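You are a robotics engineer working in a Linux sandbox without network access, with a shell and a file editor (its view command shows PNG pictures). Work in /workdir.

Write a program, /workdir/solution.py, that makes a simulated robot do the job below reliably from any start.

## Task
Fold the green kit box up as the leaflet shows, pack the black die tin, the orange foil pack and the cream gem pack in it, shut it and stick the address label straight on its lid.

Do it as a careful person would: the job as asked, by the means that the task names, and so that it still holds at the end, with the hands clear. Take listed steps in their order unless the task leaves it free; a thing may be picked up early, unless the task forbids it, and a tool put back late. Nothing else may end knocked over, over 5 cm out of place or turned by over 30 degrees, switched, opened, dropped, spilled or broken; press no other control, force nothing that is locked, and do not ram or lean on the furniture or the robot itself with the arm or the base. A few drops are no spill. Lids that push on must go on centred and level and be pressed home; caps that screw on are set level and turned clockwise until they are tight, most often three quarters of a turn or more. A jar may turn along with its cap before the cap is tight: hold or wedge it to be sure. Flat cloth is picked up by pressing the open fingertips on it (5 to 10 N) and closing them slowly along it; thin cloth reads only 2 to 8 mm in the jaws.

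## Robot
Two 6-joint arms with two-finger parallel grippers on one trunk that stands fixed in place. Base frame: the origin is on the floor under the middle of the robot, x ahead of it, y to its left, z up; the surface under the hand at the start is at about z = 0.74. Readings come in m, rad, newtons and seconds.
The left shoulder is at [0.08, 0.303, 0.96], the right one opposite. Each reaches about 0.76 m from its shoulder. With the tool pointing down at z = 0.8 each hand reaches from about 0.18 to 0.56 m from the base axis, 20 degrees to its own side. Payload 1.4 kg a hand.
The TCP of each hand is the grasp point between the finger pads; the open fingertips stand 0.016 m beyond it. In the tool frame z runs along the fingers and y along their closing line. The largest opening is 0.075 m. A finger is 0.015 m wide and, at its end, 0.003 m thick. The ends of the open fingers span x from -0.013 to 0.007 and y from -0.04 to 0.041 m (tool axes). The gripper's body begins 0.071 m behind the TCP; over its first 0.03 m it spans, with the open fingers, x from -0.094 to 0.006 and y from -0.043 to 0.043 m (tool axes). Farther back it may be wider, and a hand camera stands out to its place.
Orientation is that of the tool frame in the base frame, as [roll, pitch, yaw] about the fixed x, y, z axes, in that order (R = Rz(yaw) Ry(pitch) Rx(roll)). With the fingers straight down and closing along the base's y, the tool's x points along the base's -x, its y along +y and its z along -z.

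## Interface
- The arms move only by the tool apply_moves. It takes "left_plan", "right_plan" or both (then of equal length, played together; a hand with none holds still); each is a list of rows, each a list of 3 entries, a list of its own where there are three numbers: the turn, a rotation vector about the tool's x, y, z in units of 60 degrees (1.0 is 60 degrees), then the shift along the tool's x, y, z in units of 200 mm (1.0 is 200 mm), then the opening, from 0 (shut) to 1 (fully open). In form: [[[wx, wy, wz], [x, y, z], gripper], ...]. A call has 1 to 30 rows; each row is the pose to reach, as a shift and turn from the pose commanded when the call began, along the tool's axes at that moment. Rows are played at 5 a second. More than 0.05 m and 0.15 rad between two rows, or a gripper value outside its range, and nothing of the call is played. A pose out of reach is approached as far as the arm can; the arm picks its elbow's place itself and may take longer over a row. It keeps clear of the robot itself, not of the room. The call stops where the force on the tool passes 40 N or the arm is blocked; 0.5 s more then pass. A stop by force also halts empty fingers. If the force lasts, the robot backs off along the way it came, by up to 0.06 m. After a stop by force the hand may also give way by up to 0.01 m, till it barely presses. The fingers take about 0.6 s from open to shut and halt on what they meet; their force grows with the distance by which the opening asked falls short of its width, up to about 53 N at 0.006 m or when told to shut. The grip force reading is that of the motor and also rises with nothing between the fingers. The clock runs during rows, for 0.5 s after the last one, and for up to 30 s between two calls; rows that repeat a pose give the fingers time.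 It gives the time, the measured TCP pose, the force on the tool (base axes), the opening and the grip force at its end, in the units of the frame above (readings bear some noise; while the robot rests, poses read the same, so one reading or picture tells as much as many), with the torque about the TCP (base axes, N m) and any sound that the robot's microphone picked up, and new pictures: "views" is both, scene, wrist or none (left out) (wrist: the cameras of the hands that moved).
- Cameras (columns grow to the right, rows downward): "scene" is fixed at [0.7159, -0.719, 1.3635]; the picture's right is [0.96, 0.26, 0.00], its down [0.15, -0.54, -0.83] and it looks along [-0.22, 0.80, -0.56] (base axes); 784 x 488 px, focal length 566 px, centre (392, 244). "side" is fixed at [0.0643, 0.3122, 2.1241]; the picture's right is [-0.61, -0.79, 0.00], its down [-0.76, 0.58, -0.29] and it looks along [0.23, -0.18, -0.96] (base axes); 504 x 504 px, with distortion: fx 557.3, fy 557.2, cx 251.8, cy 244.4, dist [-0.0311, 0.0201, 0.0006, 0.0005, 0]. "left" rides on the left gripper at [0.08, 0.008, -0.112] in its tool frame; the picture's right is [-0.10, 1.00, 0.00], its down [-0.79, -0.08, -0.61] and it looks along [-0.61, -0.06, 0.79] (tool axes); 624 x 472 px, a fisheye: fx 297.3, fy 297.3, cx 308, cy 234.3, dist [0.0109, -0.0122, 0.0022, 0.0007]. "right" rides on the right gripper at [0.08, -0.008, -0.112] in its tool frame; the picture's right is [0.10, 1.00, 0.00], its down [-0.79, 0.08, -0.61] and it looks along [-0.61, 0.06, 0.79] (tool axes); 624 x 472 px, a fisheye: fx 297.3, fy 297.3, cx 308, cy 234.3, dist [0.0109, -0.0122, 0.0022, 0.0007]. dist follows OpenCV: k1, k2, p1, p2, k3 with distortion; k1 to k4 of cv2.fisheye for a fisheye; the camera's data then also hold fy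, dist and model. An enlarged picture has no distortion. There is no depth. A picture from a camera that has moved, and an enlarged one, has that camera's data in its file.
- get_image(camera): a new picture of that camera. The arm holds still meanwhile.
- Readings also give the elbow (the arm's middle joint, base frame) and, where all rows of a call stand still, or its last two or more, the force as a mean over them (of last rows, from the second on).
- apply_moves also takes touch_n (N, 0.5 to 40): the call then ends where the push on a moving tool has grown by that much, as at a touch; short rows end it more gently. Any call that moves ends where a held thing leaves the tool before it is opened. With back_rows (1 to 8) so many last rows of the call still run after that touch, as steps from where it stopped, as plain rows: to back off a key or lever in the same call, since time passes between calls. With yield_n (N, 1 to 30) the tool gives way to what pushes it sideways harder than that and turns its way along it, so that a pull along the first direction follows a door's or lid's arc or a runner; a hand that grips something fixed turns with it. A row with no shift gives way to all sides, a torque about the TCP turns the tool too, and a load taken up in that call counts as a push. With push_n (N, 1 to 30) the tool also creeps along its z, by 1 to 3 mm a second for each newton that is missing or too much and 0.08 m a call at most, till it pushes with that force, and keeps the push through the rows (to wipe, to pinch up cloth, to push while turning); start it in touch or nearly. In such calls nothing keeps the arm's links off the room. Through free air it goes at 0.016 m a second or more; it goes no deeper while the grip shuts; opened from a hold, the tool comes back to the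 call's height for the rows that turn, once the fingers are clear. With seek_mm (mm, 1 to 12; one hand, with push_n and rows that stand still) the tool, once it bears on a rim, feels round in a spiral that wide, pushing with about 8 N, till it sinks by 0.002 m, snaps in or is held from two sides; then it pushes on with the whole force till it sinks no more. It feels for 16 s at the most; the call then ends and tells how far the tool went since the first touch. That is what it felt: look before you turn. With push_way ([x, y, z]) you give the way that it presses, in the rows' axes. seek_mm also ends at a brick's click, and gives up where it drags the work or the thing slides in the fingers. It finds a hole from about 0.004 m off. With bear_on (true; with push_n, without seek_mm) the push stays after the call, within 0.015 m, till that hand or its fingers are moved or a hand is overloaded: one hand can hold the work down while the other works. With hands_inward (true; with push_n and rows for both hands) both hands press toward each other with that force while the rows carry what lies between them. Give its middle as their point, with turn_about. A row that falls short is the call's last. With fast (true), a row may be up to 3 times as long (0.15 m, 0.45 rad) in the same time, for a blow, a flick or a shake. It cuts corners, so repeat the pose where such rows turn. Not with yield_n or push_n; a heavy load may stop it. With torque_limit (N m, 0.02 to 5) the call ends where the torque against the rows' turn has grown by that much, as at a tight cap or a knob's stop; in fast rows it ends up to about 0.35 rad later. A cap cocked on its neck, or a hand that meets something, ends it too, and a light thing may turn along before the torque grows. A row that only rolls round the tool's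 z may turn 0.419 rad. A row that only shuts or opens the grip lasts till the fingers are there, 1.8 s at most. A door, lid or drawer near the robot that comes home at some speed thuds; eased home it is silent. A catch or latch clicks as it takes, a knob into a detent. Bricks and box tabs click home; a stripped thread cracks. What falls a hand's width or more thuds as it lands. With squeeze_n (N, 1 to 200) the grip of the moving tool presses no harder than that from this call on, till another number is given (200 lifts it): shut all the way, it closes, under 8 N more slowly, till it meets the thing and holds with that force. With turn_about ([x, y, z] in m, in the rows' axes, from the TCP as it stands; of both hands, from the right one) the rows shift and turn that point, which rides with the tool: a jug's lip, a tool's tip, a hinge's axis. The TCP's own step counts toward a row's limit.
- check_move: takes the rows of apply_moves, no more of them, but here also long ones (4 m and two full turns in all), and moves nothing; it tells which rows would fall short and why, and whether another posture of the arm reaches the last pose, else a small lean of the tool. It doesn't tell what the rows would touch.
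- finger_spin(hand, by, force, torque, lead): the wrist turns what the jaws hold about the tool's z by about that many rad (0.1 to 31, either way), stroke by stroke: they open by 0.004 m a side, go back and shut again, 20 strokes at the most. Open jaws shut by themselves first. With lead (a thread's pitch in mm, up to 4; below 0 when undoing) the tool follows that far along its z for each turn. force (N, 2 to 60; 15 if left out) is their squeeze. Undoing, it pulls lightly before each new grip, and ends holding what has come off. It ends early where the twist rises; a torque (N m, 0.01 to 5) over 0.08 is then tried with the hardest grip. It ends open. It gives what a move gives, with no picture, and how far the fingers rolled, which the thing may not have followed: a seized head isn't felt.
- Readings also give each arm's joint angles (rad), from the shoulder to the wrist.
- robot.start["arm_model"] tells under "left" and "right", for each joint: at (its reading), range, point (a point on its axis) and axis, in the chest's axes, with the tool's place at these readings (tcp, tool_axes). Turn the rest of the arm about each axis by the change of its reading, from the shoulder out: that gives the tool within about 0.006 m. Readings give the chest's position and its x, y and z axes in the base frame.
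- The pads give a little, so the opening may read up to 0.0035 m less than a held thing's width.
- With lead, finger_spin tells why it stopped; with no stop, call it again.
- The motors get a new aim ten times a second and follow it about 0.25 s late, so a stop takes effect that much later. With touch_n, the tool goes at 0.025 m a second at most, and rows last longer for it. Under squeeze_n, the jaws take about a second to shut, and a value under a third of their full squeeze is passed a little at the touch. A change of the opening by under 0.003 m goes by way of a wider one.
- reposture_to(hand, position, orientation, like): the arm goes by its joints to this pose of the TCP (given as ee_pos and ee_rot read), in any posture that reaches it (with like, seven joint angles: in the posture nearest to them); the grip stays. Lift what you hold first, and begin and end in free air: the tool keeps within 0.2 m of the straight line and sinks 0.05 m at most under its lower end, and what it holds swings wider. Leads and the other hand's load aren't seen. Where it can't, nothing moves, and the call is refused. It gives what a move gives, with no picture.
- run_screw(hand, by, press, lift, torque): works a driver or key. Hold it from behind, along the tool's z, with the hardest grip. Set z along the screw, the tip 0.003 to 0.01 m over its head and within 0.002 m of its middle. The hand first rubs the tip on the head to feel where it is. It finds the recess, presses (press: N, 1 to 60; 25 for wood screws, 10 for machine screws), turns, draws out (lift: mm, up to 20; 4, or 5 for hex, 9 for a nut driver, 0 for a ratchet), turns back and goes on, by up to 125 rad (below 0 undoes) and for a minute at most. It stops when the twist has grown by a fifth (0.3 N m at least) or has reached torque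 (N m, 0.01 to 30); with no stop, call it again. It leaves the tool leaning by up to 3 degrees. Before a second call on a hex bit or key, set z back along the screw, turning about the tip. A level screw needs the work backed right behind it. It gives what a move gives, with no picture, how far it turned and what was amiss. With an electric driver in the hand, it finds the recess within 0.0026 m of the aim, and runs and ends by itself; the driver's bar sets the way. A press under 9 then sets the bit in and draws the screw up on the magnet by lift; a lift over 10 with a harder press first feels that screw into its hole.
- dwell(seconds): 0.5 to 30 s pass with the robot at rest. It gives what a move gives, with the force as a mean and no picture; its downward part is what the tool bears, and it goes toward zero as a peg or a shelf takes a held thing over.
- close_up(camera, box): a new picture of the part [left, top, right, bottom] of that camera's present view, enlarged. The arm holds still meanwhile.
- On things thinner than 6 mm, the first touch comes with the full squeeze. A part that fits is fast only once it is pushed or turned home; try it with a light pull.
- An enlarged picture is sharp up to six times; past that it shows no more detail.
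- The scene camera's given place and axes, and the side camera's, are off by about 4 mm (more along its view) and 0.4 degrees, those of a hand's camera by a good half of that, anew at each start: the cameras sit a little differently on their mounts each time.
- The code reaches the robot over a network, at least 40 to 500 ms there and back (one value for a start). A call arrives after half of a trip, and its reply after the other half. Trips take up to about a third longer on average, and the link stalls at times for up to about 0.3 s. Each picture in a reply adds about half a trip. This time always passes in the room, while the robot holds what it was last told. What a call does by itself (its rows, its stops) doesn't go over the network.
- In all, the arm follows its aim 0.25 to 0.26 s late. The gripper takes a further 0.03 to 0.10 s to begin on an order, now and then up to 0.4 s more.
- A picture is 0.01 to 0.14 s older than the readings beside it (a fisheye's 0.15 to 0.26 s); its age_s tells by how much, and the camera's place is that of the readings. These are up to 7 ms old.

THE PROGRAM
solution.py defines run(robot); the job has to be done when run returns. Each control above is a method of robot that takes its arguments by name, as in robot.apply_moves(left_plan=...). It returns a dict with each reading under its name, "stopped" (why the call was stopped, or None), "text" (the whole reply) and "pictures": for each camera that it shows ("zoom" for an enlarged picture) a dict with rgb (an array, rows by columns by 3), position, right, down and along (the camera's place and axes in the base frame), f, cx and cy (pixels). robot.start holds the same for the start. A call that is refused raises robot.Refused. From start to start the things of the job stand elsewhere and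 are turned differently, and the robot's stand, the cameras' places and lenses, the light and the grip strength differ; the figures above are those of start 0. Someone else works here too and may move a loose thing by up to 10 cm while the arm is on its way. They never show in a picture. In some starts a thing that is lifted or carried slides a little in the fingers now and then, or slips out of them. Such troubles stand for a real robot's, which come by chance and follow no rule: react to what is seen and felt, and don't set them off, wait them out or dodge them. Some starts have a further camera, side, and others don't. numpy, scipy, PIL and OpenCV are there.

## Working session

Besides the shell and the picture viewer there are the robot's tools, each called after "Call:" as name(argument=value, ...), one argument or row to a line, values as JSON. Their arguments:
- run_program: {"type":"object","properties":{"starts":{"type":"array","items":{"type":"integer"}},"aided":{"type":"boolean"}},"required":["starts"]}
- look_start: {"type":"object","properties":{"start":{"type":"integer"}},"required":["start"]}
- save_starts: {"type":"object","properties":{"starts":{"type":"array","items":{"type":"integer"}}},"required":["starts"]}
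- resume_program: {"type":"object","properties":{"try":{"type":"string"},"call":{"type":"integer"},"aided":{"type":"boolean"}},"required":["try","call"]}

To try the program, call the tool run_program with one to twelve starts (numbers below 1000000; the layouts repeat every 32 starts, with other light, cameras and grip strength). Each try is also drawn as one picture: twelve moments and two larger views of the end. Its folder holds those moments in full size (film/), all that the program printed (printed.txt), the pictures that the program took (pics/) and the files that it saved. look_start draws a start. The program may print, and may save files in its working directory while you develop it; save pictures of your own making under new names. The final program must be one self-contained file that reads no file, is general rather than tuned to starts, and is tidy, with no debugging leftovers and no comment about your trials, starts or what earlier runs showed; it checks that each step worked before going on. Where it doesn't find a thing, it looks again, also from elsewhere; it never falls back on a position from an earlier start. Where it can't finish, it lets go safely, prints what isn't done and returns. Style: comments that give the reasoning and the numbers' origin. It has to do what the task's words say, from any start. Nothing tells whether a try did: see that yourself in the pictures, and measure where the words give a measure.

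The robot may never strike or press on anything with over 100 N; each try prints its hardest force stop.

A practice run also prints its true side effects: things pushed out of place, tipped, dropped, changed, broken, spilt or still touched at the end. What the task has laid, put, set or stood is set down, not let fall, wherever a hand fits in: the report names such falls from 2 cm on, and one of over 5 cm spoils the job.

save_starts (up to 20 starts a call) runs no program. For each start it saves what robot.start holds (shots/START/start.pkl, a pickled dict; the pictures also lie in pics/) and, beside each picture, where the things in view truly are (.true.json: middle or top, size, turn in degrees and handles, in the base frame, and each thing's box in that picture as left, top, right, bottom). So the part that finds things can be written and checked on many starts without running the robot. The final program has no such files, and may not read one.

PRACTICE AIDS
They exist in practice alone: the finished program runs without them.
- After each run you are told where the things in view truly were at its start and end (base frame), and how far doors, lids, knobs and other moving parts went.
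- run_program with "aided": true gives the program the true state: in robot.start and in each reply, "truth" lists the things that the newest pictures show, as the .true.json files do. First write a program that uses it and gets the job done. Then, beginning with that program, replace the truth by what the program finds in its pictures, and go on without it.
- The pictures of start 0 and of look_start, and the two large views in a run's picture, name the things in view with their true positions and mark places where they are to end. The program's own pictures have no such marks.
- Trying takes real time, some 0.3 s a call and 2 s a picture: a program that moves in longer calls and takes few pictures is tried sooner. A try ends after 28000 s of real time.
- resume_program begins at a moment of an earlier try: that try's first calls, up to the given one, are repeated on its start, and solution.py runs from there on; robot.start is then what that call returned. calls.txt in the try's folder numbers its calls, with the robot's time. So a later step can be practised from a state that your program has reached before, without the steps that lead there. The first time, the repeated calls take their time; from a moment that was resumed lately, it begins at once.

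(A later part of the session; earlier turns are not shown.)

```bash
cd /workdir; cat src/6_pack.py src/7_shut.py src/8_label.py src/9_run.py
```

```text
BOARD = 9  # the height of the board that the goods lie on
HALF_TURN = flat_pose(0, 0, 180)


class Good:
    """One of the goods: its model, and where and how it goes into the box.

    The jaws close across its width. The hand's bulk is on the side away from its camera, so
    the hand is pitched to clear the side wall; lean tilts it toward the robot, or away, so
    that the thick roots of the fingers pass the back and the front wall.
    """

    def __init__(self, name, size, has_colour, squeeze, spot, pitches, lean):
        self.name, self.size, self.squeeze = name, size, squeeze
        self.spot, self.pitches, self.lean = spot, pitches, lean
        # Rounded edges take about 1.5 mm off its outline.
        self.model, self.seen = slab(size[0] - 1.5, size[1] - 1.5, size[2], has_colour, is_ground), False

    def is_in(self, arm):
        return abs(arm.width + 1 - self.size[1]) < 4  # the pads give about a mm

    def corners(self, place):
        return carry(place, [(*corner, z) for corner in self.model.outlines[0] for z in (0, self.size[2])])


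def kit_goods():
    """Side by side they leave room for the fingers, and for the wings and the flap at the walls."""
    return [Good('die tin', (95, 52, 16), is_tin, 50, (25, -16), (16, 34), -6),
            Good('foil pack', (110, 34, 18), is_foil, 30, (18, 38), (16, 34), 17),
            Good('gem pack', (44, 60, 16), is_gem, 30, (-51, -12), (8, 26), -5)]


class Packing(Folding):
    """Laying the goods on the box's floor, with the left hand."""

    def pack_goods(self):
        self.park(self.right, x=260)
        for good in kit_goods():
            self.pack(good)
        self.rest()

    def pack(self, good):
        self.find_good(good)
        for _ in range(4):
            try:
                self.lay(good, self.pick(good))
            except (Blocked, Dropped):
                self.put_back(good)
            self.find_good(good)
            corners = carry(inverse(self.box.place), good.corners(good.model.place))
            # The wings come down 84 mm from the middle, the flap 55 mm in front of it.
            if (abs(corners - (0, 3, 30)) < (82, 58, 38)).all():
                return
        raise Unfinished(f'the {good.name} is not in the box')

    def put_back(self, good):
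        """After a mishap, open the jaws; if they still hold the good, first take it back."""
        arm = self.left
        if good.is_in(arm) and arm.goal.width == 0:
            grasp = good.grasp.but(width=0)
            self.go({arm: self.way_to(grasp.shifted(Z * 15))})
            self.go({arm: [grasp]}, step=5)
        self.go({arm: [arm.goal.but(width=min(JAWS, arm.width + 8))]}, squeeze_n=200)

    def spot_good(self, good, view, near, radius):
        """Search round a spot; tells if the good's colour, size and edges are there."""
        model, before, fits = good.model, good.model.place, []
        for model.around in (is_dull, is_ground):
            model.place = flat_pose(*near, 0, BOARD / 2)
            score, found = model.search([view], radius, range(0, 180, 6), 3), model.place
            for turn in (0, 90):  # with its shaded sides the gem pack looks nearly square
                model.place = found @ flat_pose(0, 0, turn)
                share, count, _ = model.fit([view], np.array([1, 1, 8, 8, 8, 5]),
                                            reaches=(16, 12, 8, 5, 3, 2), cover=self.box)
                if share + score > 1.15 and share > 0.4 and score > 0.25 and count > 16 and -8 < model.place[2, 3] < 26:
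                    fits.append((share + score, model.place, model.around))
        if not fits:
            model.place = before
            return False
        _, place, model.around = max(fits, key=lambda fit: fit[0])
        # One picture tells the height to about 4 mm; what the good lies on tells it better.
        beside = view.colours(carry(place, good.corners(np.eye(4))[None, ::2] * 1.25))[0]
        height = (place[2, 3] if place[2, 3] > 16 else 0 if is_wood(beside).sum() > 2
                  else 3 if is_card(beside).sum() > 1 else BOARD)
        centre = view.eye + (place[:3, 3] - view.eye) * (view.eye[2] - height) / (view.eye[2] - place[2, 3])
        model.place = flat_pose(*centre[:2], yaw_of(place), height)
        model.fit([view], LYING * 3, reaches=(5, 3, 2), cover=self.box)
        good.seen = True
        return True

    def gate(self):
        """Left of the box, clear of its wing: the hand turns only outside of this pose."""
        return self.at((-240, -10, 110), (-16, 0), -X, None)

    def find_good(self, good):
        """Look where the good was last, then over the left of the table and into the box."""
        arm, box = self.left, self.box.place[:2, 3]
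        spots = [(430, 420), (330, 330), (500, 320), (400, 530), box]
        for x, y in [good.model.place[:2, 3]] + spots if good.seen else spots:
            # In the box glare and shade are strong, and change with the angle of view.
            in_box = y - box[1] < 200
            goals = ([self.at((along, -20, 125), (-12, -6), -X) for along in (15, 60, -50)] if in_box
                     else [self.overlook(arm, (x, y))])
            for goal in goals:
                self.go({arm: self.way_to(goal)}, rest=1)
                views = self.views() if in_box else [self.rig.view('left')]
                if in_box:
                    self.track(views, {})
                if self.spot_good(good, views[0], (x, y), 180):
                    return
        raise Unfinished(f'the {good.name} is nowhere to be seen')

    def way_to(self, goal):
        """The left hand's path to a goal, through the gate if just one end is over the box."""
        path = self.travel(self.left, goal)
        inside = [carry(inverse(self.box.place), end.tool[:3, 3])[0] > -150 for end in path[:2]]
        return path[:1] + [self.gate()] * int(inside[0] != inside[1]) + path[1:]

    def plan_grasp(self, good):
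        """The grasp in reach that is most like the hand's pose in the box."""
        least, most = good.pitches
        choices = []
        for place in (good.model.place, good.model.place @ HALF_TURN):
            for pitch in range(least - 8, most + 9, 4):
                for roll in range(-12, 13, 3):
                    grasp = aim(place, (-1, 0, 3 + abs(sin(roll)) * good.size[1] / 6), (-pitch, roll), -X,
                                min(JAWS, good.size[1] + 22), (6, 0, 16))
                    camera = carry(grasp.tool, (105, 0, -130))  # is to stay 80 mm from the trunk
                    cost = (abs(pitch - least) + 3 * abs(roll) + 3 * max(0, least - pitch, pitch - most)
                            + max(0, TRUNK + 80 - camera[0]))
                    choices.append((cost, grasp))
        for _, grasp in sorted(choices, key=lambda choice: choice[0]):
            bulk = (part[2 * len(FINGER_BALLS):] for part in self.left.balls(grasp))
            # The balls are about 15 mm larger than the parts that they cover.
            if (self.left.reaches(grasp, grasp.shifted(Z * 50)) and self.box.overlap(*bulk) < 15
                    and self.clears_wall(self.left, grasp)):
                return grasp
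        raise Unfinished(f'the {good.name} is out of reach')

    def pick(self, good):
        """Take the good up; gives its pose in the tool's frame."""
        arm = self.left
        for _ in range(4):  # it may be moved while the hand is on its way
            grasp, before = self.plan_grasp(good), good.model.place
            self.go({arm: self.way_to(grasp.shifted(Z * 50))}, rest=1)
            if not self.spot_good(good, self.rig.view('left'), before[:2, 3], 120):
                self.find_good(good)
            elif norm(good.model.place[:2, 3] - before[:2, 3]) < 15:
                break
        grasp = good.grasp = self.plan_grasp(good)
        self.go({arm: [grasp.shifted(Z * 25), grasp]}, step=12)
        self.go({arm: [grasp.but(width=0)]}, squeeze_n=good.squeeze)
        if not good.is_in(arm):
            raise Blocked(f'the jaws missed the {good.name}')
        # The pads square the good to themselves, and centre it between them.
        held = inverse(arm.tool) @ good.model.place
        held = held @ HALF_TURN if held[0, 0] > 0 else held
        pitch = atan(held[2, 0], -held[0, 0])
        return pose(rotation(Y * (180 + pitch)), held[:3, 3] * (1, 0, 1))

    def lay(self, good, held):
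        arm, width = self.left, good.size[1]

        def there(z, part=1, x=good.spot[0]):
            # Where the hand cannot be pitched as it needs, the good comes down on one end first.
            pitch = atan(held[2, 0], -held[0, 0])
            tilt = rotation(X * good.lean * part) @ rotation(Y * (pitch - np.clip(pitch, *good.pitches)))
            spot = pose(tilt, (x, good.spot[1] * part - 10 * (1 - part), 0))
            spot[2, 3] = 3 + z - good.corners(spot)[:, 2].min()
            return Goal(self.box.place @ spot @ inverse(held), 0)

        self.go({arm: [self.over(arm.goal, 40)]}, rest=1, carrying=True)
        held = self.in_hand(good, held)
        self.go({arm: [self.over(arm.goal, 100), there(95, 0, -240), there(90, 0)]}, rest=1, carrying=True)
        held = self.in_hand(good, held)
        self.go({arm: [there(55, 0.5), there(12)]}, carrying=True)
        self.go({arm: [there(1)]}, step=5)
        good.model.place = self.box.place @ flat_pose(*good.spot, 0, 3)
        self.go({arm: [there(1).but(width=width + 5)]}, squeeze_n=200)
        self.go({arm: [goal.but(width=width + 5) for goal in (there(25), there(60, 0.5), there(100, 0))]})

    def in_hand(self, good, held):
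        """See whether the good has slid or swung between the pads, which is all that it can do."""
        arm, view = self.left, self.rig.view('left')
        if not good.is_in(arm):
            raise Dropped(good.name)
        good.model.place = arm.tool @ held
        share, count, _ = good.model.fit([view], np.array([0.5, 5, 0.5, 12, 0.5, 2]), reaches=(24, 12, 8, 5, 3, 2))
        return inverse(arm.tool) @ good.model.place if share > 0.65 and count > 12 else held

class Shutting(Packing):
    """Folding the lid's flap and wings and tucking them in."""

    def prepare_lid(self):
        """The flap is folded only halfway: its spring is to hold the lid shut."""
        self.fold_till('flap', 48, self.fold_flap, 108)
        for side in (-1, 1):
            self.fold_till(sided(side, 'wing'), 85, lambda to: self.fold_wing(side, to), 154)

    def shut_lid(self):
        self.until(lambda: self.angles['lid'] + self.angles['back wall'] > 176 and self.angles['flap'] > 70,
                   self.tuck_lid, 'the lid is not shut')

    def lid_panel(self, name, back, lid, angle=0):
        return self.panel(name, {'back wall': back, 'lid': lid, **({} if name == 'lid' else {name: angle})})

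    def fold_flap(self, to):
        """The left hand holds the lid while the right one bends the flap at its top."""
        arm, holder = self.right, self.left

        def held(back, lid, force=0):
            return self.at(carry(self.lid_panel('lid', back, lid), (-68, 188.5, 1.5)), (-70, 90 - back - lid), -X,
                           force=-Z * force)

        def at(angle, clear=3, push=1):
            flap = self.lid_panel('flap', 89, 0, angle)
            return self.at(carry(flap, (15, 298.2, -clear)), (50, -np.interp(angle, (0, 60), (8, 25))), X,
                           force=flap[:3, 2] * push * resistance(angle, 164, 48))

        right, near = self.box.place[:3, 0], -self.box.place[:3, 1]
        self.pinch(holder, held(self.angles['back wall'], self.angles['lid']), 44, 140, 95)
        self.go({holder: [held(89, 0, 6)]})
        self.go({arm: [self.over(arm.goal, 130), at(0, 20).shifted(right * 120 + near * 60),
                       at(0, 20).shifted(right * 100), at(0, 20)]})
        for part in np.array_split(np.linspace(0, to, 10), 2):
            self.go({arm: [at(angle) for angle in part]})
        self.go({arm: [at(angle, push=0) for angle in np.linspace(to - 15, 50, 4)] + [at(50, 25, 0)]})
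        self.go({arm: [arm.goal.shifted(right * 130), self.aside(arm)]})
        self.release(holder, 30, 100)
        self.rest({'flap': 57})

    def fold_wing(self, side, to):
        """Push a wing round, low on the lid, which gives a little; the other hand holds the box."""
        arm, name = self.arm(side), sided(side, 'wing')
        self.hold_front(self.arm(-side), 12, 38, 47, 50)
        back, lid = self.angles['back wall'], self.angles['lid']

        def at(angle, radius=48, clear=3, push=1, give=1):
            stages = (0, 15, 60, 90, 120, 170)
            wing = self.lid_panel(name, back + give * (np.interp(angle, stages, (back, 90, 90, 88, 84, 84)) - back),
                                  lid + give * np.interp(angle, stages, (0, 4, 3, 0, -2, -4)), angle)
            return self.at(carry(wing, (side * (86.8 + radius), 192.5, -clear)),
                           (side * 55, -np.interp(angle, (20, 90), (10, 45))), side * X,
                           force=wing[:3, 2] * push * resistance(angle, 107, 48))

        self.go({arm: [self.over(arm.goal, 130), self.at((side * 185, -10, 135), (side * 40, 0), side * X),
                       at(0, 95, 18), at(0, 50, 18)]})
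        for part in np.array_split(np.linspace(0, to, 14), 4):
            self.go({arm: [at(angle) for angle in part]})
        self.rig.wait(3)
        self.go({arm: [at(angle, push=0, give=0.3) for angle in np.linspace(to - 20, 75, 5)]
                 + [at(75, clear=50, push=0, give=0)]})
        self.release(self.arm(-side))
        self.rest({name: 92})

    def tuck_lid(self, to=110):
        """Lower the lid, and push its flap in behind the front wall on the way.

        The box slides at 3 N, so the left hand's outer fingertip presses on the side wall. Its
        inner one keeps the lid from springing up, and at last rolls it down.
        """
        arm, holder, back, gap = self.right, self.left, 84.4, 74

        def top(lid, force=26, z=0):
            slope = 180 - back - lid
            rise = 57.7 * sin(slope) / cos(slope) + 1.5 / cos(slope) - 1.9  # of the lid, 58 mm from its crease
            return self.at((along, 16, 72 + z), (-np.degrees(np.arcsin(rise / gap)), -8), NEAR, gap,
                           fingertip(NEAR, -X, gap, 2), -Z * force)

        def on_flap(lid, angle, force=0, clear=3, radius=16, x=30):
            flap = self.lid_panel('flap', back, lid, angle)
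            return self.at(carry(flap, (x, 250.2 + radius, -clear)), (52, -15), X, force=flap[:3, 2] * force)

        def face(lid, angle, force=0, clear=3):
            return on_flap(lid, angle, force, clear, 43, -35)

        rest, along = np.clip(self.angles['flap'], 35, 70), -93
        start = min(self.angles['lid'] + self.angles['back wall'] - back - 3, 55)
        self.go({arm: self.travel(arm, on_flap(start, rest, 0, 20), 240)})
        self.go({arm: [on_flap(start, rest)] + [on_flap(lid, rest, 2.5) for lid in np.linspace(start, 59, 7)[1:]]})
        self.go({holder: self.travel(holder, top(57, 0, 20), 150)})
        for _ in range(3):  # the wall's top is 7 mm wide, and a push in free air would swing the tip off it
            self.go({holder: [top(57, 0, 3), top(57, 0, -2)]}, step=6, rest=1)
            self.go({holder: [top(57, 10), top(57, 18), top(57)]})
            off = self.miss(holder)
            if off[2] > -8:
                break
            self.go({holder: [top(57, 0, 20)]})
            along += 3 if off[0] < -6 else -3
        else:
            raise Blocked('the left hand finds no hold on the side wall')
        self.go({arm: [on_flap(55, rest, 0, 26), face(55, rest, 0, 26)]})
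        force = 5.2
        self.go({arm: [face(55, angle, force * (angle - rest) / (to - rest)) for angle in np.linspace(rest, to, 7)]},
                step=15, rest=1)
        for _ in range(2):  # the flap clears the front wall from 98 degrees on
            lag = self.miss(holder)[1] - self.miss(arm)[1]
            if lag > 4:
                force += min(lag, 7) / 3.5
                self.go({arm: [face(56, to, force)]}, rest=1)
        self.go({arm: [face(62, to, force), face(67, to, force), face(71, to - 3, force - 0.5)],
                 holder: [top(64), top(70), top(75)]})
        self.go({arm: [face(70, 100, 0, 20), face(66, 100, 0, 30).shifted(Z * 20), self.aside(arm, 200, -80, 140)]})
        self.look({'lid': 70, 'flap': 97})
        if self.angles['flap'] < 72:  # it lies on the wall; pressing on would spoil both creases
            self.go({holder: [top(60, 10), top(57, 0, 5), top(57, 0, 70)]})
            raise Blocked('the flap has missed the box')
        for part in ((80, 88), (94, 98)):
            self.go({holder: [top(lid) for lid in part]})
        self.rig.wait(5)
        self.go({holder: [top(96, 0, 5), top(96, 0, 70)]})
        self.rest({'lid': 96, 'flap': 84})


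LID_MIDDLE = flat_pose(0, 7, 90, 70.5)  # the label's place on the shut lid, in the box's frame
LAYING = 30  # the slope of the label's held end while the rest is laid down


class Labelling(Shutting):
    """Peeling the label off its feeder and laying it on the lid, with the right hand."""

    def stick_label(self):
        for _ in range(4):
            held = self.label_in_hand(self.peel_label())
            if held is not None:
                self.lay_label(held)
                return
            self.release(self.right)
        raise Unfinished('the label does not stay in the fingers')

    def spot_label(self, near):
        """Search round a spot at the feeder's height, with the right hand's camera."""
        label, view = self.label, self.rig.view('right')
        label.place = flat_pose(*near[:2], -90, FEEDER[2])
        label.angles.update(middle=0, free=0)
        score = label.search([view], 150, range(-88, 90, 4), 3)
        share, count, _ = label.fit([view], LYING * 6, reaches=(10, 6, 4, 3, 2))
        if score > 0.35 and share > 0.7 and count > 25:
            self.feeder = label.place
            return True
        return False

    def find_label(self):
        for spot in (self.feeder[:2, 3], (430, -300), (430, -450), (340, -370)):
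            self.go({self.right: self.travel(self.right, self.overlook(self.right, spot, 165), 150)})
            if self.spot_label(spot):
                return
        raise Unfinished('the label is nowhere to be seen')

    @staticmethod
    def holding(frame, held, slope, y, z, width=0):
        """The goal at which the label's held third, on the lower pad, has its crease at this place."""
        third = frame @ pose(rotation(-X * slope), (0, y, z)) @ pose(place=(0, 15, width / 2))
        return Goal(third @ inverse(held), width)

    def plan_peel(self):
        """Choose a hold that is in reach at the feeder and at the lid: the label's pose in the tool.

        Where the feeder allows only the camera's other side, the box has to be turned to suit.
        """
        for _ in range(5):
            lid = self.box.place @ LID_MIDDLE
            for camera, slope, swing in ((-X, 50, 0), (-X, 50, 15), (-X, 50, 30), (-X, 50, -15), (-X, 58, 15),
                                         (-X, 58, 30), (X, 50, 0), (X, 50, -15), (X, 58, 0), (X, 58, -15)):
                held = inverse(aim(np.eye(4), (0, -33, 0), (swing, -90), camera).tool)
                if self.right.reaches(
                        *(self.holding(self.feeder, held, slope, *spot) for spot in ((-50, 15, 44), (-26, -32, 44), (7, 80))),
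                        *(self.holding(lid, held, LAYING, *spot) for spot in ((-5, 55), (-15, 0), (-45, 5))), spare=6):
                    return held, slope
            self.turn_box(-15)
        raise Unfinished('the label is out of reach')

    def turn_box(self, turn):
        """Push the front wall's left end: the box then turns about a point right of its middle."""
        def at(angle, clear=0, force=0):
            frame = self.box.place @ twist(np.r_[Z * angle, 0, 0, 0], X * 45)
            return aim(frame, (-80, -66 - clear, 45), (-15, -12), -X, force=Y * force)

        self.park(self.right)
        self.go({self.left: self.travel(self.left, at(0, 14))})
        self.go({self.left: [at(0)] + [at(angle, 0, 2) for angle in np.linspace(0, turn, 4)] + [at(turn, 20)]}, step=8)
        self.box.place = self.box.place @ twist(np.r_[Z * turn, 0, 0, 0], X * 45)
        self.rest()

    def peel_label(self):
        """Straddle the end that overhangs the feeder, bend it up, shut on it and lift it off."""
        def at(y, z, width=0):
            return self.holding(self.feeder, held, slope, y, z, width)

        def bent(angle, width):  # pushed along itself the label would jam, so follow its edge's arc
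            return at(30 * (cos(slope) - cos(angle)) - 15, 30 * (sin(angle) - sin(slope)), width)

        def peeled(length, more=0):
            return at(length - 15 - length * cos(slope), length * sin(slope) + more)

        arm = self.right
        for _ in range(4):  # it may be moved while the hand is on its way
            (held, slope), before = self.plan_peel(), self.feeder
            self.go({arm: self.travel(arm, at(-50, 15, 44), 150)}, squeeze_n=200)
            if not self.spot_label(before[:3, 3]):
                self.find_label()
            elif norm(difference(before, self.feeder)) < 12:
                break
        below = bent(0, 44).shifted(-Z * 9)
        self.go({arm: [below.backed(25), below]}, step=10)
        self.go({arm: [bent(slope * part, width) for part, width in (
            (0, 44), (0.25, 36), (0.5, 26), (0.75, 16), (1, 8), (1, 0))]}, step=5, rest=2)
        self.go({arm: [peeled(30), peeled(60), peeled(60, 35)]}, step=6)
        return held

    def label_in_hand(self, held):
        """Bring the label over the lid and see how it hangs in the jaws; None if it is not there."""
        arm, label = self.right, self.label
        self.go({arm: self.travel(arm, self.holding(self.box.place @ LID_MIDDLE, held, LAYING, -5, 65), 160)})
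        for place in ((-125, 5, 150), (-90, -10, 170)):
            self.go({self.left: [self.at(place, (-15, 0))]}, rest=2)
            views = [self.rig.view('left'), self.rig.view('scene')]
            label.place = arm.tool @ held
            label.angles.update(middle=-7, free=-3)
            share, count, _ = label.fit(views, np.array([2, 1, 5, 6, 6, 1.5]), {'middle': 5, 'free': 3},
                                        (20, 12, 8, 5, 3, 2))
            if share > 0.6 and count > 25:
                return inverse(arm.tool) @ label.place
        return None

    def lay_label(self, held):
        """Touch down its free end, lay it, and hold it with the other hand while the jaws slide out."""
        arm, helper, lid = self.right, self.left, self.box.place @ LID_MIDDLE
        end = carry(self.label.folded(self.label.angles)['free'], (0, 45, 0))
        _, y, z = (0, 45, 0) - rotation(-X * LAYING) @ (end + Y * 15)

        def at(y, z, width=0):
            return self.holding(lid, held, LAYING, y, z, width)

        self.go({arm: [at(y, z + 12)]}, rest=2)
        self.go({arm: [at(y, z - 1), at(-15, 1)]}, step=5)
        self.press_label(0, 8)
        self.go({arm: [at(-15, 1, 12)]}, rest=2)
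        self.go({arm: [at(-45, 5, 12)]}, step=6)
        self.go({arm: [at(-60, 60, 12), self.aside(arm)]})
        for _ in range(2):
            for x, y in ((0, -32), (-16, -28), (16, -28), (16, 30), (-16, 30)):
                self.press_label(x, y)
            self.rest()
            if self.label_lies_flat():
                return
        raise Unfinished('the label does not lie flat and straight on the lid')

    def press_label(self, x, y):
        arm = self.left
        goal = self.at(carry(LID_MIDDLE, (x, y, 0)), (-20, 0))
        self.go({arm: self.travel(arm, goal.shifted(Z * 20), 92)})
        self.go({arm: [goal.shifted(Z * 3), goal.but(force=-Z * 9)]}, step=6, rest=2)

    def label_lies_flat(self):
        label, lid = self.label, self.box.place @ LID_MIDDLE
        label.place = lid
        label.angles.update(middle=0, free=0)
        share, _, _ = label.fit(self.views(), np.array([4, 1, 5, 6, 6, 1]), {'middle': 4, 'free': 4})
        off = difference(lid, label.place)
        return share > 0.6 and norm(off[:3]) < 6 and norm(off[3:]) < 15


class Job(Labelling):
    """The whole job, in the leaflet's order."""

    def work(self):
        steps = [('find the blank', self.survey),
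                 ('turn it to face the robot', self.place_blank),
                 ('lift the edges of its sides', self.prise_sides),
                 ('raise the front wall', self.raise_front_wall),
                 ('turn in the ears', self.turn_in_ears),
                 ('raise the back wall and lock the right side', self.lock_right),
                 ('lock the left side', self.lock_left),
                 ('pack the goods', self.pack_goods),
                 ('fold the flap and the wings', self.prepare_lid),
                 ('shut the lid', self.shut_lid),
                 ('stick the label on', self.stick_label)]
        for done, (_, step) in enumerate(steps):
            try:
                step()
            except (Unfinished, self.rig.robot.Refused) as reason:
                print(f'Stopped: {reason}.')
                print('Not done:', '; '.join(what for what, _ in steps[done:]))
                self.give_up()
                return
        print('The box is folded, packed, shut and labelled.')

    def give_up(self):
        try:
            self.back_off()
        except (Unfinished, self.rig.robot.Refused) as reason:
            print(f'The hands could not be drawn clear: {reason}.')


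def run(robot):
    Job(robot).work()
```

```bash
cd /workdir; cat dev/hook.py dev/devjob.py dev/ed.py dev/full.py dev/v_spot.py dev/dry.py dev/pic.py sm.sh lg.sh; ls runs | tail -15
```

```text
"""dev harness: logs, records views with truth, checkpoints"""
import sys,pickle,time,copy,traceback,os
sys.path[:0]=['/workdir','/workdir/dev']
import numpy as np, prog
from prog import *
np.set_printoptions(precision=1,suppress=True,linewidth=200)
class Count:
    def __init__(s,robot,n=0): s.robot=robot; s.n=n; s.start=robot.start; s.Refused=robot.Refused; s.truth={}; s.clock=0; s.pics=0
    def __getattr__(s,k):
        if k.startswith('__'): raise AttributeError(k)
        f=getattr(s.robot,k)
        def g(**a):
            s.n+=1
            try: r=f(**a)
            except s.Refused as e: print('  REFUSED',k,str(e)[:200]); raise
            s.clock=r.get('clock',s.clock)
            if k in('get_image','close_up'):
                s.pics+=1
                for t in r.get('truth',[]): s.truth[t['name']]=dict(t,n=s.n)
            extra=[l[:170] for l in r['text'].split('\n') if l and not l.startswith(('left_','right_','chest','clock','truth')) and 'joints allow' not in l and 'stops so far' not in l]
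            if extra and k!='get_image': print('  !',s.n,extra)
            return r
        return g
GAINS={}
def record(job,tag,**k):
    def strip(v):
        if isinstance(v,list): return [strip(x) for x in v]
        if isinstance(v,View):
            w=copy.copy(v); w.__dict__={a:b for a,b in v.__dict__.items() if a not in('image','images','arm','lens')}; w.lens={a:b for a,b in v.lens.items() if a!='rgb'}
            w.png=cv2.imencode('.png',v.lens['rgb'])[1]; w.armname=v.arm.name if v.arm else None; return w
        return copy.deepcopy(v)
    rig=job.rig
    with open('rec.pkl','ab') as f: pickle.dump(dict(tag=tag,n=rig.robot.n,truth=copy.deepcopy(rig.robot.truth),place=job.box.place.copy(),angles=dict(job.angles),arms=copy.deepcopy(rig.arms),scene_error=rig.scene_error,**{a:strip(b) for a,b in k.items()}),f)
def records(d):
    with open(d+'/rec.pkl','rb') as f:
        while True:
            try: r=pickle.load(f)
            except EOFError: return
            def fix(v):
                if isinstance(v,list): [fix(x) for x in v]
                if isinstance(v,View):
                    v.lens['rgb']=cv2.imdecode(v.png,1); v.arm={a.name:a for a in r['arms']}.get(v.armname); v.gains=getattr(v,'gains',None) if hasattr(v,'gains') else GAINS.setdefault((d,v.armname),v.cast()); v.prepare()
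            for v in r.values(): fix(v)
            yield r
def true_box(truth,fresh=0):
    A={k[14:].replace('lid wing','wing').replace('tuck flap','flap'):t['now'] for k,t in truth.items() if 'now' in t and t['n']>=fresh}
    t=truth.get('green kit box'); B=flat_pose(t['centre'][0]*1000,t['centre'][1]*1000,t['yaw']) if t and t['n']>=fresh else None
    for w,sg in(('front',-1),('back',1)):
        for k in('left','right'):
            e=truth.get(f'green kit box {k} {w} ear')
            if e and e['n']>=fresh and w+' wall' not in A and B is not None and 'axis' in e:
                a=B[:3,:3].T@e['axis']; A[w+' wall']=(atan(a[2],sg*a[1])+20)%180-20
    return B,A
def true_pose(t): return flat_pose(t['centre'][0]*1000,t['centre'][1]*1000,t['yaw'],t['foot_top_z'][0]*1000-740)
def short(n): return n.replace('right ','R').replace('left ','L').replace(' wall','').replace(' ','')
def save(job,name):
    r=job.rig.robot; job=copy.copy(job); job.__class__=Job; job.rig.robot=None
    with open(name+'.pkl','wb') as f: pickle.dump((job,r.n,r.truth),f)
    job.rig.robot=r; print('==',name,'call',r.n,'t',round(r.clock))
def drive(robot,cls,steps,ck=None):
    sys.stdout=open('log.txt','w',buffering=1)
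    if ck:
        job,n,truth=pickle.load(open(ck,'rb')); job.__class__=cls; job.rig.robot=Count(robot,n); job.rig.robot.truth=truth; upgrade(job)
    else: job=cls(Count(robot))
    try:
        for s in steps: getattr(job,s)(); save(job,s)
    except Exception as e: print('FAILED',repr(e),[f'{f.name}:{f.lineno}' for f in traceback.extract_tb(e.__traceback__)][1:]); save(job,'failed')
    return job
def checkpoint_at(run,n,base=None):
    """job state just after the look that ended at call n"""
    import glob
    out=f'/workdir/ck/{os.path.basename(run)}_{n}.pkl'
    if not os.path.exists(out):
        job,_,_=pickle.load(open(base or [p for p in glob.glob(run+'/*.pkl') if 'rec' not in p][0],'rb'))
        r=next(r for r in records(run) if r['n']==n and r['tag']=='track')
        job.rig.arms=job.rig.left,job.rig.right=job.left,job.right=r['arms']; job.box.place=r['place']; job.angles.update(r['angles'])
        Job.track(job,r['views'],r['moved']); pickle.dump((job,n,r['truth']),open(out,'wb'))
    return out
STEPS='survey place_blank prise_sides raise_front_wall turn_in_ears lock_right lock_left pack_goods prepare_lid shut_lid stick_label'.split()
def after(step): return STEPS[STEPS.index(step)+1:]

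def upgrade(job):
    r=job.rig; r.carriers={'left':r.left,'right':r.right,'scene':None}
    if not hasattr(r,'gains'): r.gains=dict.fromkeys(r.carriers,np.ones(3))
    new=kit_box(); new.place=job.box.place; new.angles=job.angles; job.box=new
    new=address_label(); new.place=job.label.place; job.label=new
    if not hasattr(job,'wall'): job.wall=590
from hook import *
def f(v): return '('+','.join('%.0f'%x if abs(x)>=10 else '%.1f'%x for x in v)+')'
class Dev(Job):
    verbose=True
    def calibrate(s,views,scenes):
        record(s,'survey',views=views,scenes=scenes); t=time.time(); ok=super().calibrate(views,scenes); B,_=true_box(s.rig.robot.truth)
        print('cal',ok,round(time.time()-t,1),'s',f(difference(B,s.box.place)[2:5]) if B is not None else ''); return ok
    def adjust(s,sights,blank):
        m=super().adjust(sights,blank); print(' adjust',len(sights),round(m,2)); return m
    def workplace(s):
        t=super().workplace(); print('target',t,'edge',s.near_edge,'wall',s.wall,'label',f(s.label.place[:2,3]),round(yaw_of(s.label.place))); return t
    def drag(s,turn,shift):
        print('drag',round(turn),f(shift[:2])); s.verbose=False
        try: super().drag(turn,shift)
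        finally: s.verbose=True
    def track(s,views,moved):
        record(s,'track',views=views,moved=moved); old=dict(s.angles); B0=s.box.place; r=super().track(views,moved)
        B,A=true_box(s.rig.robot.truth,s.rig.robot.n-len(views)+1)
        print(' look',s.rig.robot.n,'%.2f %d'%r[:2],f([*s.box.place[:2,3],yaw_of(s.box.place)]),'err',f(difference(B,s.box.place)[2:5]) if B is not None else '',
              ' '.join('%s %.0f/%s'%(short(k),v,'%.0f'%A[k] if k in A else '?') for k,v in s.angles.items() if k in moved or abs(v-old[k])>2.5 or abs(v-A.get(k,v))>3))
        return r
    def go(s,paths,**k):
        fr=k.pop('_frame',None) or sys._getframe(1)
        try: super().go(paths,**k)
        except Unfinished as e: print('  STOP',fr.f_code.co_name,fr.f_lineno,repr(e)[:150]); raise
        finally:
            if s.verbose and fr.f_code.co_name not in('park','survey'):
                B=s.box.place; o=''
                for a,p in paths.items():
                    g=p[-1]; q=carry(inverse(B)@g.tool,g.point)
                    o+=' %s %s e%s r%.0f F%s w%.1f'%(a.name[0].upper(),f(q),f(carry(inverse(B)@a.tool,g.point)-q),norm(difference(g.tool,a.tool)[:3]),f(np.round(B[:3,:3].T@a.force)),a.width)
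                print('  .',s.rig.robot.n,fr.f_code.co_name+o.replace('.0,',',').replace('.0)',')'))
    def peek(s,names='',cam='side'):
        n=s.rig.robot.n; s.rig.robot.get_image(camera=cam); B,A=true_box(s.rig.robot.truth,n+1)
        print('   peek',' '.join('%s %.0f'%(short(k),v) for k,v in A.items() if any(x in short(k) for x in names.split())),f([*B[:2,3],yaw_of(B)]) if B is not None else '')
        return A
    def zoom(s,p,half=110,cam='scene'):
        v=s.rig.view(cam); P=carry(s.box.place,p); x,y=v.pixels(P); r=half*v.lens['f']/norm(P-v.eye)
        s.rig.robot.close_up(camera=cam,box=[int(x-r),int(y-r*.75),int(x+r),int(y+r*.75)])
    def tr(s,good):
        k=[k for k in s.rig.robot.truth if k.endswith(good.name)]; t=s.rig.robot.truth[k[0]] if k else None
        if not t or t['n']<s.rig.robot.n-2: return 'unseen'
        c=carry(good.model.place,(0,0,good.size[2]/2)); return 'err '+f(c-(np.array(t['centre'])*1000-Z*740))+' %.1f'%((yaw_of(good.model.place)-t['yaw']+(90 if 'gem' in good.name else 0)+90)%180-90)
    def spot_good(s,good,views,near,radius):
        record(s,'good',views=[views],good=good.name,gplace=flat_pose(*near,0),radius=radius); r=super().spot_good(good,views,near,radius); P=good.model.place; Q=inverse(s.box.place)@P
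        print(' spot',s.rig.robot.n,good.name,r,f([*P[:3,3],yaw_of(P)]),'inbox'+f([*Q[:3,3],(yaw_of(Q)+90)%180-90]) if norm(Q[:2,3])<130 else '',s.tr(good)); return r
    def in_hand(s,good,held):
        h=super().in_hand(good,held); print(' in_hand',s.rig.robot.n,f(difference(s.left.tool@held,good.model.place)),f(difference(held,h)),'pitch %.0f'%atan(h[2,0],-h[0,0]),s.tr(good)); return h
    def ltr(s):
        s.rig.robot.get_image(camera='scene'); t=s.rig.robot.truth.get('address label'); B,_=true_box(s.rig.robot.truth,s.rig.robot.n)
        if t['n']<s.rig.robot.n or B is None: return 'unseen'
        return 'truth inbox '+f(carry(inverse(B),np.array(t['centre'])*1000-Z*740))+' yaw %.1f tilt %s z %s'%(wrap(t['yaw']-yaw_of(B)),t['tilt'],f(np.array(t['foot_top_z'])*1000-740))
    def fitlog(s):
        L=s.label
        def fit(views,*a,**k):
            record(s,'label',views=views,lplace=L.place); r=Sheet.fit(L,views,*a,**k); Q=inverse(s.box.place)@L.place
            print(' label',s.rig.robot.n,'%.2f %d'%r[:2],'inbox',f([*Q[:3,3],yaw_of(Q)]),f(list(L.angles.values())),s.ltr()); return r
        L.fit=fit
    def stick_label(s):
        s.fitlog()
        try: super().stick_label()
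        finally: del s.label.fit
    def plan_peel(s):
        h,sl=super().plan_peel(); print('peel',sl,f(h[:3,0])); return h,sl
    def label_in_hand(s,held):
        h=super().label_in_hand(held); print(' held',None if h is None else f(difference(held,h))); return h
    def tab(s,side,tag=''):
        k='right' if side>0 else 'left'; n=s.rig.robot.n
        for cam in(('left','right')[side<0],'scene','side'):
            try: s.rig.robot.get_image(camera=cam)
            except s.rig.robot.Refused: continue
            A=true_box(s.rig.robot.truth,n+1)[1]
            if all(k+' '+w in A for w in('outer wall','wall top','inner wall')): break
        o,t,i=(A.get(k+' '+w,np.nan) for w in('outer wall','wall top','inner wall')); a=s.arm(side)
        x=98.4+69*cos(o)+6.7*cos(o+t)+70.9*cos(o+t+i); z=1.5+69*sin(o)+6.7*sin(o+t)+70.9*sin(o+t+i)
        print('   tab',tag,'%.1f %.1f %.1f x %.1f z %.1f'%(o,t,i,x,z),'w %.1f'%a.width,'F',f(np.round(s.box.place[:3,:3].T@a.force)),'clicks',s.rig.clicks)
"""edit helpers: method(file,name,text) replaces a whole method; sub(file,old,new) must match once"""
import re,glob
def path(n): return glob.glob(f'/workdir/src/{n}_*.py')[0]
def sub(n,old,new,count=1):
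    p=path(n); s=open(p).read(); assert s.count(old)==count,(s.count(old),old); open(p,'w').write(s.replace(old,new))
def method(n,name,text):
    p=path(n); s=open(p).read(); m=re.search(rf'^    def {name}\(.*?(?=^    def |^    @|^\S|\Z)',s,re.S|re.M); assert m,name
    tail=re.search(r'\n*\Z',m[0])[0]
    open(p,'w').write(s[:m.start()]+(text.strip('\n')+tail if text else tail[2:])+s[m.end():])
import sys; sys.path[:0]=['/workdir','/workdir/dev']
from devjob import *
def run(robot): drive(robot,Dev,STEPS)
import sys; sys.path[:0]=['/workdir','/workdir/dev']
from v_hand import *
from devjob import f
d=sys.argv[1]; job=Job.__new__(Job); job.box=kit_box(); job.angles=job.box.angles; G={g.name:g for g in kit_goods()}; L=[]
fit=Sheet.fit; search=Sheet.search
def fit2(s,*a,**k): r=fit(s,*a,**k); L.append('%.2f/%d'%r[:2]); return r
def search2(s,*a,**k): r=search(s,*a,**k); L.append('s%.2f'%r); return r
Sheet.fit=fit2; Sheet.search=search2
for r in records(d):
    job.box.place=r['place']; job.angles.update(r['angles'])
    if r['tag']=='good' and (len(sys.argv)<3 or str(r['n']) in sys.argv[2:]):
        for g in G.values():
            c=r['views'][0].camera; L.clear(); t=job.spot_good(g,r['views'][0],r['gplace'][:2,3],r['radius']); r['views'][0].camera=c
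            if t or g.name==r['good']: print(r['n'],g.name[:4],t,f(g.model.place[:3,3]) if t else '',' '.join(L))
"""dry runs: reach, shelf, arm-arm gap, clearance to box and feeder"""
from hook import *
import lay
from scipy.ndimage import distance_transform_edt
_T=np.array([[-12,61,22,13],[-23,93,-4,10],[-1,64,-48,12],[-61,54,-49,9],[-97,31,-87,15],[-18,37,-100,11],[-43,11,-116,9],[-53,12,-188,58],[20,18,-113,8],[23,2,-167,12],[136,13,-126,0],[90,0,-126,15],[0,0,0,15],[0,30,-20,15]],float)
_T=np.vstack([_T,_T*[1,-1,1,1]])
def gballs(a):
    T=_T.copy(); f=np.abs(T[:,1])>50; T[f,1]-=np.sign(T[f,1])*(75-a.width)/2
    F,P,A=a.chain(a.joints(a.reading)[0]); w=[P[2]+(P[3]-P[2])*u for u in (.7,.85,1)]+[(P[3]+carry(F,WRIST))/2]
    return np.vstack([carry(F,T[:,:3]),w]),np.r_[_T[:,3],45,70,68,43]
def gap(l,r):
    a,q=gballs(l); b,_=gballs(r); return (np.linalg.norm(a[:,None]-b,axis=-1)-q[:,None]-q).min()
CL={}
def cloud(w):
    w=int(round(w/2)*2)
    if w in CL: return CL[w]
    P={'tip':[],'finger':[],'body':[],'cam':[]}
    for z in np.arange(16,-70,-4.):
        xg=np.interp(-z,[-16,10,27,40,52],[-6.5,-28,-45,-60,-94]); t=np.interp(-z,[-16,12,30,46,50],[2.5,6.5,12,21,30])
        for x in np.linspace(xg,6,int((6-xg)/4)+2):
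            for y in (w/2,w/2+t/2,w/2+t): P['tip' if z>-14 else 'finger']+=[(x,y,z),(x,-y,z)]
    def block(k,x,y,z):
        g=np.stack(np.meshgrid(*[np.linspace(a,b,int(abs(b-a)/5)+2) for a,b in (x,y,z)]),-1).reshape(-1,3)
        P[k]+=list(g[((g==g.min(0))|(g==g.max(0))).any(1)])
    block('body',(-94,6),(-45,45),(-88,-71)); block('body',(-94,-70),(-16,16),(-106,-88)); block('body',(-72,-16),(-27,27),(-200,-88)); block('cam',(78,107),(-25,25),(-142,-108)); block('cam',(0,80),(-8,8),(-135,-120))
    CL[w]={k:np.array(v) for k,v in P.items()}; return CL[w]
def hand(a):
    o={k:carry(a.reading,v) for k,v in cloud(a.width).items()}
    F,P,A=a.chain(a.joints(a.reading)[0]); c=P[4]; ax=A[4]; u=A[3]; v=np.cross(ax,u); t=np.linspace(0,6.28,24)[:,None]; ring=np.cos(t)*u+np.sin(t)*v
    out=[c+ax*d+ring*30 for d in np.linspace(35,97,8)]+[c+ax*97+ring*15]; e=unit(P[2]-P[3]); v=np.cross(e,u)
    out+=[P[3]+e*d+(np.cos(t)*u+np.sin(t)*v)*34 for d in np.arange(-35,250,10)]
    o['arm']=np.vstack(out); return o
_B=kit_box(); GR={n:distance_transform_edt(_B.owner!=i) if 0 else distance_transform_edt(np.pad(_B.owner,40,constant_values=-1)!=i) for i,n in enumerate(_B.names)}
def clearance(a,box,skip=()):
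    out={}; F=dict(zip(box.names,box.frames()))
    for k,P in hand(a).items():
        if k!='tip': out[k,'table']=P[:,2].min()
        for n,M in F.items():
            if any(b in n for b in skip) or (k=='tip' and M[2,2]>.99 and M[2,3]<5): continue
            q=carry(inverse(M),P); q=q[np.abs(q[:,2]-1.5)<15]
            if len(q):
                G=GR[n]; c=q[:,:2]-box.corner+40.5; d=G[np.clip(c[:,1],0,G.shape[0]-1).astype(int),np.clip(c[:,0],0,G.shape[1]-1).astype(int)]
                out[k,n]=np.hypot(d,np.maximum(0,np.abs(q[:,2]-1.5)-1.5)).min()
    return out
class FakeRobot:
    Refused=KeyError; n=0
    def __init__(s): s.start=lay.start(5)
class Dry(Job):
    feeder=flat_pose(450,-900,-90,75); skip=None
    def __init__(s,x,y,yaw=-90):
        super().__init__(FakeRobot()); s.box.place=flat_pose(x,y,yaw); s.target=np.array([x,y,0]); s.issues={}; s.rig.play=s.play; s.rig.sync=lambda a:0; s.rig.wait=lambda t:0
        for a in s.rig.arms: a.goal=s.aside(a); a.reading=a.command=a.goal.tool; a.width=0
    def note(s,kind,v,worse=min):
        k=(s.where,kind); s.issues[k]=worse(s.issues.get(k,v),v)
    def go(s,paths,**k):
        f=sys._getframe(1)
        while f.f_code.co_name in('pinch','release','park','rest'): f=f.f_back
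        s.where=f'{f.f_code.co_name}:{f.f_lineno-f.f_code.co_firstlineno}'; s.shut=k.get('squeeze_n')
        try: super().go(paths,**k)
        except Blocked as e:
            s.note('BLOCKED '+str(e)[4:9],0)
            for a,p in paths.items(): a.goal=p[-1].but(width=p[-1].width or 0); a.reading=a.command=a.goal.tool
        for a in paths: a.width=max(a.width,2.3)
    def play(s,rows,options):
        s.rig.clicks+=2
        for leg,goals,commands in rows:
            for a,g in goals.items():
                a.goal,a.command,a.width=g,commands[a],g.width; a.reading=a.command_for(g.but(force=(0,0,0)))
                lean=norm(difference(g.tool,a.reading)[:3])
                if lean>2.5: s.note('lean '+a.name[0],round(lean),max)
                H=hand(a); P=np.vstack(list(H.values())[:4]); P=P[(P[:,2]>70)&(P[:,2]<190)&(abs(P[:,1])<260)]
                if len(P) and P[:,0].min()<165: s.note('shelf '+a.name[0],round(P[:,0].min()))
                if s.feeder is not None:
                    q=carry(inverse(s.feeder),np.vstack(list(H.values()))); d=norm(np.maximum(0,np.c_[abs(q[:,:2])-FEEDER[:2]/2,q[:,2]-75])).min()
                    if d<8: s.note('feeder',round(d))
                if s.skip is not None:
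                    for (k,n),v in clearance(a,s.box,s.skip).items():
                        if v<4: s.note(f'{a.name[0]} {k}/{short(n)}',round(v))
            g=gap(s.left,s.right)
            if g<12: s.note('gap',round(g))
        return None,None
    def look(s,moved=None): s.angles.update(moved or {})
    def report(s):
        o={}
        for (w,k),v in s.issues.items(): o.setdefault(w,[]).append(f'{k} {v}')
        s.issues={}; return '; '.join(w+' '+','.join(v) for w,v in o.items())
if __name__=='__main__':
    steps=sys.argv[1].split(',')
    for xy in sys.argv[2:]:
        j=Dry(*map(float,xy.split(',')))
        for st in steps: getattr(j,st)()
        print(xy,'=>',j.report())
"""pic.py run:call[:cams] ... -> /tmp/a.png, the views of the look that ended at that call"""
import sys; sys.path[:0]=['/workdir','/workdir/dev']
from hook import *
ims=[]
for a in sys.argv[1:]:
    run,n,*c=a.split(':'); ns=[int(x) for x in n.split(',')]
    for r in records('/workdir/runs/'+run):
        if r['n'] in ns:
            for v in r['views']:
                k=v.arm.name[0] if v.arm else 's'
                if not c or k in c[0]:
                    im=cv2.resize(v.lens['rgb'][...,::-1],(624,472)); cv2.putText(im,f"{run[-7:]} {r['n']} {k}",(5,20),0,.6,(0,255,255),2); ims.append(im)
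            if r['n']==max(ns): break
cols=2 if len(ims)<5 else 3
while len(ims)%cols: ims.append(ims[0]*0)
im=np.vstack([np.hstack(ims[i:i+cols]) for i in range(0,len(ims),cols)])
cv2.imwrite('/tmp/a.png',im if cols==2 else cv2.resize(im,None,fx=.8,fy=.8,interpolation=cv2.INTER_AREA))
#!/bin/bash
# sm.sh N : one-screen summary of the newest N runs
for d in $(ls -d runs/* | tail -${1:-1}); do echo "## $d $(grep -c ' look ' $d/log.txt) looks, $(grep -c '^drag' $d/log.txt) drags; $(grep '^==' $d/log.txt | awk '{printf "%s:%s ",substr($2,1,8),$4}')"; grep -h 'STOP\|FAILED\|REFUSED\|^target\|^cal' $d/log.txt | cut -c1-${W:-230}; done
#!/bin/bash
# lg.sh [from-step] : log of the newest run, short
d=${D:-$(ls -d runs/* | tail -1)}; if [ -n "$1" ]; then sed -n "/== $1/,\$p" $d/log.txt; else cat $d/log.txt; fi | grep -v "${V:- pinch \| release }" | cut -c1-${W:-200}
094_start4
095_start4
096_start4
097_start1
097_start10
097_start13
097_start15
097_start16
097_start2
097_start35
097_start5
097_start6
097_start7
097_start8
097_start9
```

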